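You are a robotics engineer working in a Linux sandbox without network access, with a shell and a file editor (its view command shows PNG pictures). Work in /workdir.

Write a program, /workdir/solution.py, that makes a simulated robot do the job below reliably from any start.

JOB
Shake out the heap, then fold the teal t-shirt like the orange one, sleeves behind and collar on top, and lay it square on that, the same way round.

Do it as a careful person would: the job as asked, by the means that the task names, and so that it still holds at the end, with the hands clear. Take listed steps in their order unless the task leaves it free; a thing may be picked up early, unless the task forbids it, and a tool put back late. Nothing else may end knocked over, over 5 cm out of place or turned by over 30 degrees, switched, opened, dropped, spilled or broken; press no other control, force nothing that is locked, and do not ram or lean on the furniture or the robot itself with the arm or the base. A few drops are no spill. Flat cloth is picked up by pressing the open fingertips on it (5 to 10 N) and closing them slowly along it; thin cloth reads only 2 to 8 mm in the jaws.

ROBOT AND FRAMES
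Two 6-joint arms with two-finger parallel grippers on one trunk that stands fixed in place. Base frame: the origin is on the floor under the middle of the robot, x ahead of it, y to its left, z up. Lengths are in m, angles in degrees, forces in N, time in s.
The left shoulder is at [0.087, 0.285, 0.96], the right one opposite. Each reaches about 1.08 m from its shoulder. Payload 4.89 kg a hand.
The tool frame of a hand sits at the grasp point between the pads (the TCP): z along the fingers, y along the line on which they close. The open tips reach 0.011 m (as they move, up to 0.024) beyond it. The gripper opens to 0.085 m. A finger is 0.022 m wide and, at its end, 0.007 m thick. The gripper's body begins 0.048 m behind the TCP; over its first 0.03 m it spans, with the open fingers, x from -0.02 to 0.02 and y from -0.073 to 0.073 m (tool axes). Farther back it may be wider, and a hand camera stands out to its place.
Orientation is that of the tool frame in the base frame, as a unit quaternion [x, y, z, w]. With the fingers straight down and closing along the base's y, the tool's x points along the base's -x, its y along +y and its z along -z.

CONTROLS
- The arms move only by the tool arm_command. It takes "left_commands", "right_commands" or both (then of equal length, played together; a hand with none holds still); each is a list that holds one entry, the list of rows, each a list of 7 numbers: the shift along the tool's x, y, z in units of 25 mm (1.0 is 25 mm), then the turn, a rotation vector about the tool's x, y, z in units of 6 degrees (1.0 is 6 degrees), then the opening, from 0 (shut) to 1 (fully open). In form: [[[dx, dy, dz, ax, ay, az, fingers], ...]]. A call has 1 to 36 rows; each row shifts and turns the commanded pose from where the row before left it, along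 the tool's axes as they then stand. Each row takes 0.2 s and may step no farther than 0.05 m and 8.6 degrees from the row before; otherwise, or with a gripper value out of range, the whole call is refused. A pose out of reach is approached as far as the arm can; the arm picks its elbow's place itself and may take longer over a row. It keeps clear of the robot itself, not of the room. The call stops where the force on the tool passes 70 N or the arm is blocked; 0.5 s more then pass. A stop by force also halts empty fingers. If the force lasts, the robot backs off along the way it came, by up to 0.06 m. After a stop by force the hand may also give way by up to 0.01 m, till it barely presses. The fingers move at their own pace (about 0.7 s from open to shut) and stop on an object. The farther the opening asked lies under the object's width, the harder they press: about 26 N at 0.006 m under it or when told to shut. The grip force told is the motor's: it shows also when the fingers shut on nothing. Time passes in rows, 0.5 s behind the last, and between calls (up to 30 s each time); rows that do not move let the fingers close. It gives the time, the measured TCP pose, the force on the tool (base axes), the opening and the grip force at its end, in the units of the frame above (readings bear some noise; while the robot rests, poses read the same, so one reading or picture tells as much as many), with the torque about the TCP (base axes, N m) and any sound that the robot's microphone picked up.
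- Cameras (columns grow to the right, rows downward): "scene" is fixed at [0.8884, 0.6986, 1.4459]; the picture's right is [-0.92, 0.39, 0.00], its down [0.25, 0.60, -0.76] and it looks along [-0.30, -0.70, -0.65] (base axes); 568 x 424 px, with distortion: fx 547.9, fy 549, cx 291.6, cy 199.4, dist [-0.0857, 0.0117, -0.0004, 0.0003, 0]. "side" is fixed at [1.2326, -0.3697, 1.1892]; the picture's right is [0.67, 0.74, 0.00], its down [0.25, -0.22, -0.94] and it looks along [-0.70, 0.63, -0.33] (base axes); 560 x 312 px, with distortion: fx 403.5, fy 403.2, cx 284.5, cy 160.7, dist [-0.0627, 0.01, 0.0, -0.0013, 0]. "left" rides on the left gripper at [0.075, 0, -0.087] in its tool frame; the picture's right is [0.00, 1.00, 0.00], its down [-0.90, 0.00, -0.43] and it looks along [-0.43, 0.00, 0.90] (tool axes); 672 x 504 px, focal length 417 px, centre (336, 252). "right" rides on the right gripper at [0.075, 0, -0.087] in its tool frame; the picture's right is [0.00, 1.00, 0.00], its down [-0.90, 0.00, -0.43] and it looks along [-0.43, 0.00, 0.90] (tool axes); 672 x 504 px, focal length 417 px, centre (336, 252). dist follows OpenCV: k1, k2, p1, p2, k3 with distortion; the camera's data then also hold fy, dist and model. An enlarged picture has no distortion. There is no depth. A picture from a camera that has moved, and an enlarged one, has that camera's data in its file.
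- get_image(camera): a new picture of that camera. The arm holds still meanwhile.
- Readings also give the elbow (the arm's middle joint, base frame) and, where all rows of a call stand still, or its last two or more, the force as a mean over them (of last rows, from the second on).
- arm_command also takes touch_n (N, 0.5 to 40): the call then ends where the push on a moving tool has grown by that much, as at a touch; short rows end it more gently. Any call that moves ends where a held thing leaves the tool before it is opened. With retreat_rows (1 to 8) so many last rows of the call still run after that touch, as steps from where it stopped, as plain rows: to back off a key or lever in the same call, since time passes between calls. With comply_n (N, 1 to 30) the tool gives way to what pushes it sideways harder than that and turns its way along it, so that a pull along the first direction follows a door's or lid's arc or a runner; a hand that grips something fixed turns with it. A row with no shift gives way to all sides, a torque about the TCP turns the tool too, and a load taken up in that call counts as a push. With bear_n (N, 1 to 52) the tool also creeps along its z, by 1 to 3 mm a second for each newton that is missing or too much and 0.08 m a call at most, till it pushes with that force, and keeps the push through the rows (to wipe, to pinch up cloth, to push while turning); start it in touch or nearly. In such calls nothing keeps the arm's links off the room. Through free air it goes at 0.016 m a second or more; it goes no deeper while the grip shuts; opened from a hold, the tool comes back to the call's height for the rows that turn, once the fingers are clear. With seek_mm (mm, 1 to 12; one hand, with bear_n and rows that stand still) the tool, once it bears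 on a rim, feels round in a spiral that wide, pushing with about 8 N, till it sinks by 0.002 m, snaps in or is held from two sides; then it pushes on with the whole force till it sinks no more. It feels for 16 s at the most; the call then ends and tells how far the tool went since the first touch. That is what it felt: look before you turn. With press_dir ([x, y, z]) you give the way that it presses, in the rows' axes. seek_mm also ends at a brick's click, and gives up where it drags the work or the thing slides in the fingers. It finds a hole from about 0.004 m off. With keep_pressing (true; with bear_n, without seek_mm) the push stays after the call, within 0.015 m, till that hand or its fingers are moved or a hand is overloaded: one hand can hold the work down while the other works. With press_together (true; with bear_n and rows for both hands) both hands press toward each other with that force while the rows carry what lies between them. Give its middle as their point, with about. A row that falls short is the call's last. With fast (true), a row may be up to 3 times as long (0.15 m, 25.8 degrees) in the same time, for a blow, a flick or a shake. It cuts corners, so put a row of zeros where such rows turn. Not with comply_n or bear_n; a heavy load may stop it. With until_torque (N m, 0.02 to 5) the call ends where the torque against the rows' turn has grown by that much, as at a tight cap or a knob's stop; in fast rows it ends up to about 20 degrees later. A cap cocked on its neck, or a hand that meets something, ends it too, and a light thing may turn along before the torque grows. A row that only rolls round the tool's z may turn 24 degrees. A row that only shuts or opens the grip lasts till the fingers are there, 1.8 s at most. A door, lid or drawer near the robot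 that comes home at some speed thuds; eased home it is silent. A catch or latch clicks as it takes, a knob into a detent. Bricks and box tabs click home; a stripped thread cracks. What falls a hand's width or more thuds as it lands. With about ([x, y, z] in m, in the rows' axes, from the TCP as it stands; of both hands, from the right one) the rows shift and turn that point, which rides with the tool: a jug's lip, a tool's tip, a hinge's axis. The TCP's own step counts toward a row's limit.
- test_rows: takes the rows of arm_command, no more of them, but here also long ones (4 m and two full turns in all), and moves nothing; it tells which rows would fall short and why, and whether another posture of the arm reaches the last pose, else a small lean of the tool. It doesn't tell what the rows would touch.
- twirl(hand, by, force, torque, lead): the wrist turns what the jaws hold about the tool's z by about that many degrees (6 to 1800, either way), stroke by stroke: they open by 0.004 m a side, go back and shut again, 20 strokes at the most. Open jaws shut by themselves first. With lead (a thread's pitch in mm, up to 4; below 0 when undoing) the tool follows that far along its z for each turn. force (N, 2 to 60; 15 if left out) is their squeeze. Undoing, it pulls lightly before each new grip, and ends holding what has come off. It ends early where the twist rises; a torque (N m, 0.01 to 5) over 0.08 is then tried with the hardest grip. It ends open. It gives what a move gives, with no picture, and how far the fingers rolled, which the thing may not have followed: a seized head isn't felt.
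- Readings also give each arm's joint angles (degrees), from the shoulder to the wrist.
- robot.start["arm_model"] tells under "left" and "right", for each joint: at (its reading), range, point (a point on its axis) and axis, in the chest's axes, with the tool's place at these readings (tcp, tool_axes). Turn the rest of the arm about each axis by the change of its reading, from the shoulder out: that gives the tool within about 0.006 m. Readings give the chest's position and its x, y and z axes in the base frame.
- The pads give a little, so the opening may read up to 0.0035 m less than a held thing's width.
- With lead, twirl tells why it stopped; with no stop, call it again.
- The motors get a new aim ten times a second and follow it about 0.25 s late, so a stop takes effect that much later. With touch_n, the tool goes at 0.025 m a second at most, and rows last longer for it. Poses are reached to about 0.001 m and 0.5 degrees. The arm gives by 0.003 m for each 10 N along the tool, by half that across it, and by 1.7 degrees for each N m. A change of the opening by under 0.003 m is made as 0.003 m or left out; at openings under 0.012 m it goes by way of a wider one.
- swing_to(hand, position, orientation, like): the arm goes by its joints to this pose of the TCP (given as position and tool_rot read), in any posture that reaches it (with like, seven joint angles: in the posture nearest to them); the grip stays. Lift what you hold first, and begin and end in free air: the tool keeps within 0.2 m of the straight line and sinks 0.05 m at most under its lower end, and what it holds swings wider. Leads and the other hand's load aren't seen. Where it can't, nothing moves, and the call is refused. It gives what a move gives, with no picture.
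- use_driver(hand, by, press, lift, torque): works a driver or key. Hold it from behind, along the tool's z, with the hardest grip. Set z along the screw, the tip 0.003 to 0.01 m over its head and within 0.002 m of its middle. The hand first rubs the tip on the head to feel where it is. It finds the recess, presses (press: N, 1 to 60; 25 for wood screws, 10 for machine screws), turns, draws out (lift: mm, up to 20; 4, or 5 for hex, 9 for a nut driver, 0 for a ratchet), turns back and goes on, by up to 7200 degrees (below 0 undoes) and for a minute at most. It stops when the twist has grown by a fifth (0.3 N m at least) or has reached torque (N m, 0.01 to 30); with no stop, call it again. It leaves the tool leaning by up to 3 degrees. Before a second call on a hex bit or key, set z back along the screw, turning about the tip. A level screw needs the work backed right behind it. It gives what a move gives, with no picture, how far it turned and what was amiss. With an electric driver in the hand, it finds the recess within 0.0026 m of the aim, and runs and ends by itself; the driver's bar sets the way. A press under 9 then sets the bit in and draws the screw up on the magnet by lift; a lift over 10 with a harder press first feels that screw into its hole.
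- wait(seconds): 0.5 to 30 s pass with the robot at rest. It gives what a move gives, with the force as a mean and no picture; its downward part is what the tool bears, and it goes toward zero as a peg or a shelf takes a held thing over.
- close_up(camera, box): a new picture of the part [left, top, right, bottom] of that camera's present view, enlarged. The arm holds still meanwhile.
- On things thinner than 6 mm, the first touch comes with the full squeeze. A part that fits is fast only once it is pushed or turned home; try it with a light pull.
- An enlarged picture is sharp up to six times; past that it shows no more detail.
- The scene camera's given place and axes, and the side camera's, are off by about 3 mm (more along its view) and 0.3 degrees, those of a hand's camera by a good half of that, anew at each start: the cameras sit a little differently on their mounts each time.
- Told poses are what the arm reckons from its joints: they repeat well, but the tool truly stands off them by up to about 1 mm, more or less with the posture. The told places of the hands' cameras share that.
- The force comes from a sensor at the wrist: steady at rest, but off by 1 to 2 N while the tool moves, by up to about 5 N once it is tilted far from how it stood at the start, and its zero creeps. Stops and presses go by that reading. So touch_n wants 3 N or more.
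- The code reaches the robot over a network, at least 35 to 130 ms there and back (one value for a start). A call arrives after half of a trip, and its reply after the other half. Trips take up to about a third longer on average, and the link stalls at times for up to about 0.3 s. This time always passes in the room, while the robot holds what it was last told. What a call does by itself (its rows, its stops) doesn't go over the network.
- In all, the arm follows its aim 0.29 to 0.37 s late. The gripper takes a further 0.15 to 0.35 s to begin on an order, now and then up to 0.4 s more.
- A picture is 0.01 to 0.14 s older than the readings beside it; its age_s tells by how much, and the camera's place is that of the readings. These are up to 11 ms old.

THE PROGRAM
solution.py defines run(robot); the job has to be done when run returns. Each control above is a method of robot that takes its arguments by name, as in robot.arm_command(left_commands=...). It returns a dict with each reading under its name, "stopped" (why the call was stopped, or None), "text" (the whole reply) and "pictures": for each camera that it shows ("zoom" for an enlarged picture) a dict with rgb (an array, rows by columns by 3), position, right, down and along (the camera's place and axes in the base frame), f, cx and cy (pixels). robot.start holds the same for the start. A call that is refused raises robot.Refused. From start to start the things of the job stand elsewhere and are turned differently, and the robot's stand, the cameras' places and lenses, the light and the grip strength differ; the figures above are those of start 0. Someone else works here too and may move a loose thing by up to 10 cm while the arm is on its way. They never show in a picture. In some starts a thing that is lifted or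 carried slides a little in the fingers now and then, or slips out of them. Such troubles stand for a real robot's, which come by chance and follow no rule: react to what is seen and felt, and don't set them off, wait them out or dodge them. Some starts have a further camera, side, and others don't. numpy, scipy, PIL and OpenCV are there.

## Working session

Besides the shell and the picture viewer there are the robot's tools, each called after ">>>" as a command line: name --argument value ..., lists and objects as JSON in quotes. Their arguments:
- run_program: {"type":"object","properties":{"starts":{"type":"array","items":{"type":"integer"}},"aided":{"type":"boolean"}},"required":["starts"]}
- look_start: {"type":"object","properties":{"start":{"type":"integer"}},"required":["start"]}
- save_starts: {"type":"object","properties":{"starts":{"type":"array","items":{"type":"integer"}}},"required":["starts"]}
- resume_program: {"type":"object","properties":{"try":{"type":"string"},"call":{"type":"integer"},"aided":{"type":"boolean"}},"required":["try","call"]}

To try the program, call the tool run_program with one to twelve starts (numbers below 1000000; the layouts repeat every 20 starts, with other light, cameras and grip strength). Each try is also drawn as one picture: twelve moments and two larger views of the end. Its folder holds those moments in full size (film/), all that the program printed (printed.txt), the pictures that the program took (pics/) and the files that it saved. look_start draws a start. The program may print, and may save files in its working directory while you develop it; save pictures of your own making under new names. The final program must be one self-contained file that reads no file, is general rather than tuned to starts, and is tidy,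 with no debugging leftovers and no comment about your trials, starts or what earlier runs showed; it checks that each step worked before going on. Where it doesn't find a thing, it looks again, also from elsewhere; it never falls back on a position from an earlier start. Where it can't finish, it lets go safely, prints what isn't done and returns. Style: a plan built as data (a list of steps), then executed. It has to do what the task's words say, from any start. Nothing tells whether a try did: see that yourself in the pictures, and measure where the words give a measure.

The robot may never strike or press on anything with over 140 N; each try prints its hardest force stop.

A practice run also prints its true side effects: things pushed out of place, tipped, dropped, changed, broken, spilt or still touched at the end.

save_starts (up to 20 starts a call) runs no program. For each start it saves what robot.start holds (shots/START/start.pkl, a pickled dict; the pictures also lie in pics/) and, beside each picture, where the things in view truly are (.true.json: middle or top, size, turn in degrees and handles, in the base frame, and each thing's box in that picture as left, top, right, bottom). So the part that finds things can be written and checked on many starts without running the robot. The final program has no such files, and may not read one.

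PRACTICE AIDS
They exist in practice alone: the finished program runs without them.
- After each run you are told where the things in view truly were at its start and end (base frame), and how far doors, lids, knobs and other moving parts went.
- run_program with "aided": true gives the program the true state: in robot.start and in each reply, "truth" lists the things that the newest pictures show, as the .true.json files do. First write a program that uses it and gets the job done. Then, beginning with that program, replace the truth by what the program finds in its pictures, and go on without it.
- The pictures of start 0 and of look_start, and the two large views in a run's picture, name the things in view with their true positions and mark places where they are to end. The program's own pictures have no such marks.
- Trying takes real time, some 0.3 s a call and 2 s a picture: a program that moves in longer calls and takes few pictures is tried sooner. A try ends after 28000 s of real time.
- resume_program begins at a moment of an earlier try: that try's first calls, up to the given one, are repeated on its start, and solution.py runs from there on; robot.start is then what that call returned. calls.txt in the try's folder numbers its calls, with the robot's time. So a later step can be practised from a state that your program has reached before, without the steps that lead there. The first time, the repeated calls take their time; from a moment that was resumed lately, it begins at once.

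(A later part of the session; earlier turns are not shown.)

View /workdir/mine/m.png

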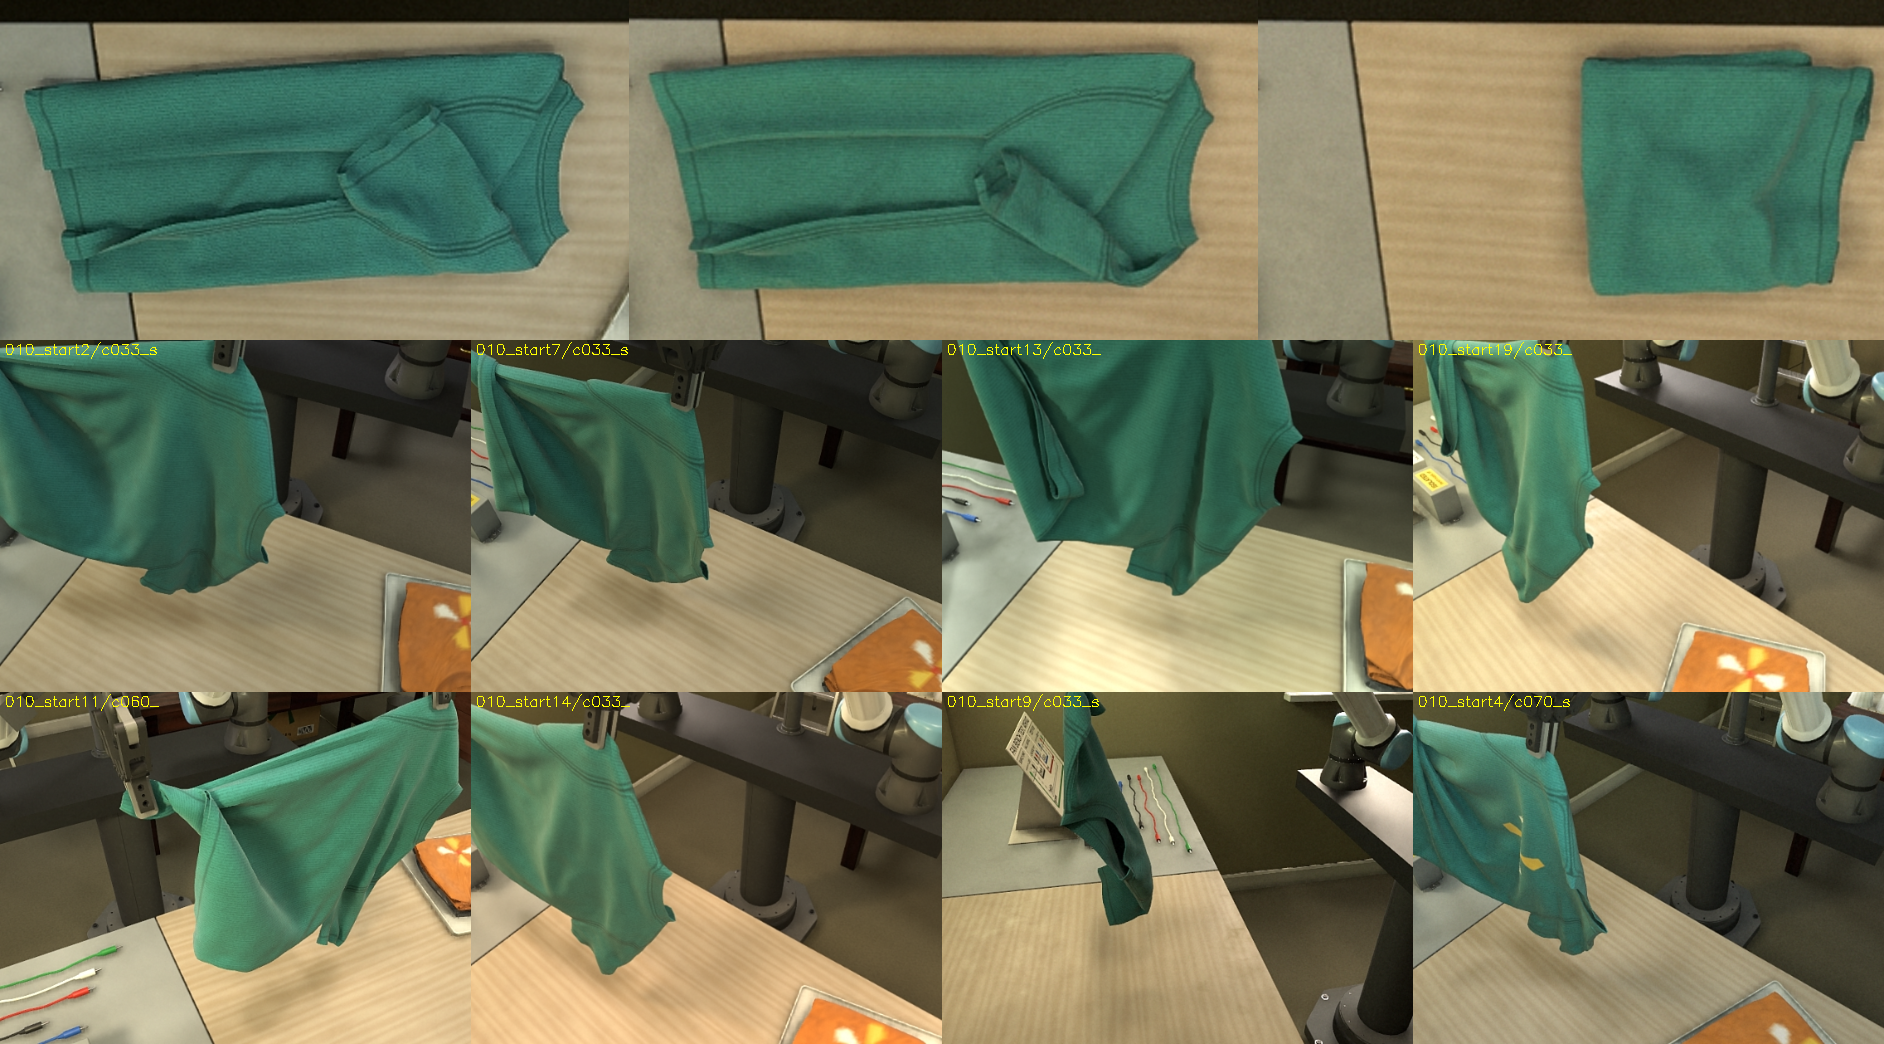

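```bash
cd /workdir; ls; ls dev runs | head -150; wc -l dev/*.py; cat dev/core.py
```

```text
__pycache__
dev
mine
pics
runs
shots
solution.py
start0
dev:
brief.py
core.py
core_v1.py
core_v2.py
e1.py
e2.py
e3.py
e4.py
e5.py
e6.py
geo.py
hooks.py
job.py
job_v1.py
job_v2.py
kin.py
lib.py
looks.py
mk.sh
mont.py
solution_batch2.py
stub.py

runs:
002_start0
003_start0
004_start0
004_start13
004_start2
004_start3
005_start0
006_start0
006_start1
006_start10
006_start11
006_start2
006_start3
006_start4
006_start5
006_start6
006_start7
006_start8
006_start9
007_start0
007_start11
007_start13
007_start14
007_start15
007_start19
007_start2
007_start4
007_start5
007_start6
007_start7
007_start9
008_start5
009_start13
010_start0
010_start1
010_start11
010_start13
010_start14
010_start19
010_start2
010_start4
010_start5
010_start6
010_start7
010_start9
    18 dev/brief.py
   362 dev/core.py
   356 dev/core_v1.py
   345 dev/core_v2.py
    16 dev/e1.py
    38 dev/e2.py
    15 dev/e3.py
    20 dev/e4.py
    38 dev/e5.py
    36 dev/e6.py
    22 dev/geo.py
    38 dev/hooks.py
   465 dev/job.py
   192 dev/job_v1.py
   343 dev/job_v2.py
    19 dev/kin.py
    91 dev/lib.py
    21 dev/looks.py
    10 dev/mont.py
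   764 dev/solution_batch2.py
    33 dev/stub.py
  3242 total
"""Shake out the heaped teal t-shirt, fold it like the orange one and lay it square on that."""
from dataclasses import dataclass

import cv2
import numpy as np
from scipy import ndimage
from scipy.spatial.transform import Rotation

# ------------------------------------------------------------------ the robot

HANDS = ('left', 'right')
OTHER = {'left': 'right', 'right': 'left'}
ARM_BASE = {'left': np.array([0.06, 0.42]), 'right': np.array([0.06, -0.42])}
SHOULDER_Z, ARM_OFFSET, ARM_SPAN, WRIST_LINK, TOOL_LENGTH = 0.96, 0.134, 0.808, 0.10, 0.242
CAMERA_IN_TOOL = np.array([0.075, 0.0, -0.087])
FINGERS_DOWN = np.diag([-1.0, 1.0, -1.0])
OPEN, THINNEST_HOLD = 0.085, 0.0007
KEEP = np.nan


class Trouble(Exception):
    """A step did not work; the text says what was seen or felt."""


class Missed(Trouble):
    """The fingers took no hold, so the cloth lies as it lay."""


def unit(angle):
    return np.array([np.cos(np.radians(angle)), np.sin(np.radians(angle))])


def angle_of(vector):
    return np.degrees(np.arctan2(vector[1], vector[0]))


def wrap(angle, period=360.0):
    return (angle + period / 2) % period - period / 2


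def heading(hand, xy):
    return angle_of(np.asarray(xy[:2]) - ARM_BASE[hand])


def pose(xy=(KEEP, KEEP), z=KEEP, yaw=KEEP, lean=(KEEP, KEEP), gap=KEEP):
    """A hand's pose as one vector; what is left out stays as it is.

    yaw: turn about the vertical (at 0 the fingers close along y); lean: a level vector, in
    degrees, toward which the fingers are then tipped; gap: the opening in m.
    """
    return np.array([xy[0], xy[1], z, yaw, lean[0], lean[1], gap], float)


def axes_of(p):
    tip = Rotation.from_rotvec([p[5], -p[4], 0], degrees=True)
    return (tip * Rotation.from_euler('z', p[3], degrees=True)).as_matrix() @ FINGERS_DOWN


def in_reach(hand, p):
    along = axes_of(p)[:, 2]
    wrist = p[:3] - TOOL_LENGTH * along
    level = wrist[:2] - ARM_BASE[hand]
    distance = max(np.linalg.norm(level), ARM_OFFSET)
    aside = np.degrees(np.arcsin(ARM_OFFSET / distance)) * (1 if hand == 'left' else -1)
    link = np.array([-along[2], along[:2] @ unit(angle_of(level) + aside)])
    joint = np.array([np.sqrt(distance ** 2 - ARM_OFFSET ** 2), wrist[2] - SHOULDER_Z])
    return np.linalg.norm(joint - WRIST_LINK * link / np.linalg.norm(link)) <= ARM_SPAN


def leaned_to_reach(hand, p):
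    """The pose, tipped away from the arm's base as little as is needed to get there."""
    q = p.copy()
    while not in_reach(hand, q) and np.linalg.norm(q[4:6]) < 88:
        q[4:6] += 2 * unit(heading(hand, p))
    return q if in_reach(hand, q) or p[2] > SHOULDER_Z else p


def tip_depth(p):
    """How far the lowest fingertip corner lies under the TCP."""
    up = np.abs(axes_of(p)[2])
    return up @ [0.011, p[6] / 2 + 0.007, 0.024 - 0.013 * (p[6] / OPEN) ** 2]


class Arms:
    """Moves the hands along waypoints given in the base frame."""

    def __init__(self, robot):
        self.robot = robot
        self.readings = robot.start
        self.gap = self.gaps_as_read()

    def opening(self, hand):
        return self.readings[hand + '_opening']

    def gaps_as_read(self):
        return {h: min(self.opening(h), OPEN) if self.opening(h) > 0.015 else 0.0 for h in HANDS}

    def holds(self, hand):
        return self.gap[hand] == 0 and self.opening(hand) >= THINNEST_HOLD

    def now(self, hand):
        at = np.array(self.readings[hand + '_position'])
        axes = Rotation.from_quat(self.readings[hand + '_tool_rot']).as_matrix()
        lean = np.degrees(np.arccos(np.clip(-axes[2, 2], -1, 1))) * unit(angle_of(axes[:, 2]))
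        upright = (axes_of(pose(yaw=0, lean=lean)) @ FINGERS_DOWN).T @ axes
        yaw = heading(hand, at) + wrap(angle_of(-upright[:, 0]) - heading(hand, at))
        return pose(at, at[2], yaw, lean, self.gap[hand])

    def move(self, paths, step=0.048, **options):
        """Runs each hand's waypoints, leg by leg together.

        step: the length of a row, for all legs or for each; one over 5 cm makes it a fast move.
        """
        legs = max(len(path) for path in paths.values())
        steps = np.broadcast_to(step, legs)
        fast = steps.max() > 0.05
        tracks = {h: [self.now(h)] for h in paths}
        for leg, step in enumerate(steps):
            goals, rows = {}, 1
            for hand, path in paths.items():
                here, goal = tracks[hand][-1], path[min(leg, len(path) - 1)]
                goal = np.where(np.isnan(goal), here, goal)
                goals[hand] = goal = goal if 'bear_n' in options else leaned_to_reach(hand, goal)
                change = goal - here
                turn = abs(change[3]) + np.linalg.norm(change[4:6])
                rows = max(rows, np.linalg.norm(change[:3]) / step, turn / (22 if step > 0.05 else 8.3))
            for hand, track in tracks.items():
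                track += list(np.linspace(track[-1], goals[hand], int(np.ceil(rows - 1e-6)) + 1)[1:])
        commands = {h + '_commands': self.rows(track) for h, track in tracks.items()}
        if fast:
            options['fast'] = True
        for first in range(0, len(tracks[hand]) - 1, 36):
            part = {name: [rows[first:first + 36]] for name, rows in commands.items()}
            self.readings = self.robot.arm_command(**part, **options)
            if self.readings['stopped'] and 'touch_n' not in options:
                self.gap = self.gaps_as_read()
                raise Trouble(self.readings['stopped'])
        for hand, track in tracks.items():
            self.gap[hand] = track[-1][6]

    @staticmethod
    def rows(track):
        rows = []
        for a, b in zip(track, track[1:]):
            back = axes_of(a).T
            turn = Rotation.from_matrix(back @ axes_of(b)).as_rotvec(degrees=True)
            row = [*back @ (b[:3] - a[:3]) / 0.025, *turn / 6, np.clip(b[6] / OPEN, 0, 1)]
            rows.append([round(float(x), 5) for x in row])
        return rows

    def picture(self, camera):
        return self.robot.get_image(camera=camera)['pictures'][camera]


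# ------------------------------------------------------------------ pictures

CELL = 0.002
MAP_X, MAP_Y = np.arange(0.44, 1.30, CELL), np.arange(-0.34, 0.96, CELL)
FINGER_OUTLINE = np.array([[135, 305], [200, 305], [200, 375], [150, 504], [0, 504], [0, 425]])


def channels(picture):
    return np.moveaxis(cv2.GaussianBlur(picture['rgb'], (3, 3), 0).astype(np.float32) + 2, -1, 0)


def teal_pixels(picture):
    r, g, b = channels(picture)
    return (g > 1.27 * r) & (b > 0.97 * r) & (b > 0.58 * g) & (b < 1.06 * g)


def orange_pixels(picture):
    r, g, b = channels(picture)
    return (r > 1.3 * g) & (g > 1.4 * b) & (r > 50)


def unhidden_pixels(picture):
    """The part of a hand camera's picture that its open fingers leave free."""
    free = np.ones(picture['rgb'].shape[:2], np.uint8)
    cv2.fillPoly(free, [FINGER_OUTLINE], 0)
    return (free & free[:, ::-1]) > 0


def largest_patch(mask):
    """The largest connected patch, its holes filled."""
    clean = cv2.morphologyEx(mask.astype(np.uint8), cv2.MORPH_OPEN, np.ones((3, 3), np.uint8))
    clean = cv2.morphologyEx(clean, cv2.MORPH_CLOSE, np.ones((3, 3), np.uint8))
    outlines = cv2.findContours(clean, cv2.RETR_EXTERNAL, cv2.CHAIN_APPROX_NONE)[0]
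    patch = np.zeros(mask.shape, np.uint8)
    if outlines:
        cv2.drawContours(patch, [max(outlines, key=cv2.contourArea)], 0, 1, cv2.FILLED)
    return patch > 0


def print_pixels(picture, cloth):
    """The chest print: light spots that the cloth surrounds."""
    patch = largest_patch(cloth)
    if not patch.any():
        return patch
    green = channels(picture)[1]
    return patch & ~cloth & (green > 1.2 * np.median(green[patch]))


def sample(picture, mask, points):
    """The mask's value where the picture shows each of the points."""
    ray = points - picture['position']
    depth = np.maximum(ray @ picture['along'], 1e-6)
    x, y = ray @ picture['right'] / depth, ray @ picture['down'] / depth
    k1, k2 = picture['dist'][:2] if 'dist' in picture else (0, 0)
    r2 = np.minimum(x * x + y * y, 2)
    bend = 1 + k1 * r2 + k2 * r2 * r2
    col = np.floor(picture['cx'] + picture['f'] * x * bend).astype(int)
    row = np.floor(picture['cy'] + picture.get('fy', picture['f']) * y * bend).astype(int)
    inside = (col >= 0) & (col < mask.shape[1]) & (row >= 0) & (row < mask.shape[0])
    return inside & mask[np.where(inside, row, 0), np.where(inside, col, 0)]


def map_of(picture, mask, z):
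    """A picture's mask as seen from straight above, for things at the height z."""
    return sample(picture, mask, np.stack(np.broadcast_arrays(MAP_X[:, None], MAP_Y[None], z), -1))


def points_of(top_view):
    rows, cols = np.nonzero(top_view)
    return np.stack([MAP_X[rows], MAP_Y[cols]], 1)


def lowest_tip(pictures, holder):
    """Where hanging cloth can be taken just above its lowest point, from its silhouettes."""
    span = np.arange(-0.18, 0.18, 0.006)
    heights = np.arange(holder[2] - 0.66, holder[2] - 0.12, 0.006)
    points = np.stack(np.meshgrid(holder[0] + span, holder[1] + span, heights), -1).reshape(-1, 3)
    for picture in pictures:
        points = points[sample(picture, largest_patch(teal_pixels(picture)), points)]
    if len(points) < 30:
        raise Trouble('no cloth hangs from the hand')
    bottom = np.sort(points[:, 2])[2]
    end = points[points[:, 2] <= bottom + 0.007]
    end = end[np.argmin(np.linalg.norm(end - np.median(end, 0), axis=1))]
    near = (np.linalg.norm(points[:, :2] - end[:2], axis=1) < 0.03) & (points[:, 2] < bottom + 0.025)
    return np.append(points[near, :2].mean(0), bottom + 0.022)


# ------------------------------------------------------------------ shapes on the table

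# Half of the shirt's pattern: u across from its middle, v down from the top of its collar.
COLLAR, CUFF_TOP, CUFF_LOW = np.array([0.059, 0.0]), np.array([0.270, 0.118]), np.array([0.215, 0.208])
ARMPIT, HEM = np.array([0.175, 0.195]), np.array([0.160, 0.465])
NECK = np.array([[-COLLAR[0], 0], [-0.03, 0.012], [0.03, 0.012]])
SLEEVE_EDGE = np.vstack([NECK, COLLAR, CUFF_TOP, CUFF_LOW])


@dataclass
class Lie:
    """Where the pattern lies: the top of its collar, the direction of its hem, and which side counts as u > 0."""
    origin: np.ndarray
    turn: float
    side: int = 1
    misfit: float = 0.0

    @classmethod
    def through(cls, origin, uv, xy, side):
        """The lie with this origin in which the pattern's point uv lies toward xy."""
        return cls(origin, angle_of(xy - origin) - side * angle_of(uv[::-1]), side)

    def direction(self, uv):
        return np.asarray(uv) @ np.array([self.side * unit(self.turn + 90), unit(self.turn)])

    def place(self, uv):
        return self.origin + self.direction(uv)

    def in_pattern(self, xy):
        return (np.asarray(xy) - self.origin) @ self.direction(np.eye(2)).T


@dataclass
class Box:
    """The rectangle round a folded shirt; ahead is the direction of its collar end."""
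    middle: np.ndarray
    ahead: float
    length: float
    width: float

    @classmethod
    def around(cls, points, roughly_ahead):
        def at(ahead):
            axes = np.array([unit(ahead), unit(ahead + 90)])
            low, high = np.percentile(points @ axes.T, [0.2, 99.8], axis=0)
            return cls((low + high) / 2 @ axes, ahead, *(high - low + CELL))
        return min((at(roughly_ahead + turn) for turn in np.arange(-40, 40.1, 0.5)), key=lambda b: b.length * b.width)

    def place(self, along, across=0.0):
        return self.middle + along * unit(self.ahead) + across * unit(self.ahead + 90)


class View:
    """A cloth as seen from straight above."""

    def __init__(self, picture, colour, z):
        pixels = colour(picture)
        self.cloth = largest_patch(map_of(picture, pixels, z))
        self.area = self.cloth.sum() * CELL ** 2
        self.points = points_of(self.cloth)
        self.chest_print = points_of(map_of(picture, print_pixels(picture, pixels), z) & self.cloth)
        self.outline = points_of(self.cloth & ~ndimage.binary_erosion(self.cloth))
        self.inside = CELL * (ndimage.distance_transform_edt(self.cloth) - ndimage.distance_transform_edt(~self.cloth))

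    @property
    def face_up(self):
        return len(self.chest_print) * CELL ** 2 > 0.001

    def depth_at(self, xy):
        """How far inside the cloth the points lie; negative outside."""
        cells = np.round((xy - [MAP_X[0], MAP_Y[0]]) / CELL).astype(int)
        return self.inside[cells[..., 0].clip(0, len(MAP_X) - 1), cells[..., 1].clip(0, len(MAP_Y) - 1)]

    def fit(self, edge, sides=(1, -1), turns=range(0, 360, 3)):
        """The lie in which a stretch of the pattern's edge best follows the outline."""
        probes, wanted = [], []
        for a, b in zip(edge, edge[1:]):
            inward = unit(angle_of(b - a) + 90)
            for point in np.linspace(a, b, int(np.linalg.norm(b - a) / 0.015) + 3)[1:-1]:
                probes += [point + 0.008 * inward, point - 0.008 * inward]
                wanted += [0.008, -0.008]
        best = Lie(np.zeros(2), 0, misfit=np.inf)
        for side in sides:
            for turn in turns:
                lie = Lie(np.zeros(2), turn, side)
                origins = self.outline[::2] - lie.direction((COLLAR + CUFF_TOP) / 2)
                errors = np.abs(self.depth_at(origins[:, None] + lie.direction(probes)) - wanted)
                misfits = np.minimum(errors, 0.02).mean(1)
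                if misfits.min() < best.misfit:
                    best = Lie(origins[misfits.argmin()], turn, side, misfits.min())
        return best

    def corner(self, near, outward, within=0.045):
        """The cloth's outermost point in a direction, close to where a corner is expected."""
        points = self.points[np.linalg.norm(self.points - near, axis=1) < within]
        if len(points) < 20:
            raise Trouble('a corner of the shirt is not where its outline puts it')
        out = points @ outward
        return points[out > out.max() - 0.003].mean(0)

    def along_edge(self, corner, way):
        """The point of the outline that lies as far from the corner as the way is long, nearest to its end."""
        ring = self.outline[np.abs(np.linalg.norm(self.outline - corner, axis=1) - np.linalg.norm(way)) < 1.5 * CELL]
        if not len(ring):
            raise Trouble('an edge of the shirt is not where its outline puts it')
        return ring[np.argmin(np.linalg.norm(ring - corner - way, axis=1))]

    def extent(self, lie, axis, at):
        """The cloth's least and greatest u (axis 0) or v (axis 1) where the other one is near at."""
        uv = lie.in_pattern(self.points)
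        band = uv[np.abs(uv[:, 1 - axis] - at) < 0.008, axis]
        if len(band) < 20:
            raise Trouble('a part of the shirt is not where it was laid')
        return np.array([band.min(), band.max()])

    def folded_box(self):
        """The box of a folded shirt that lies face up: its print sits away from the collar."""
        if not self.face_up:
            raise Trouble('the folded shirt shows no print')
        return Box.around(self.points, angle_of(self.points.mean(0) - self.chest_print.mean(0)))
```

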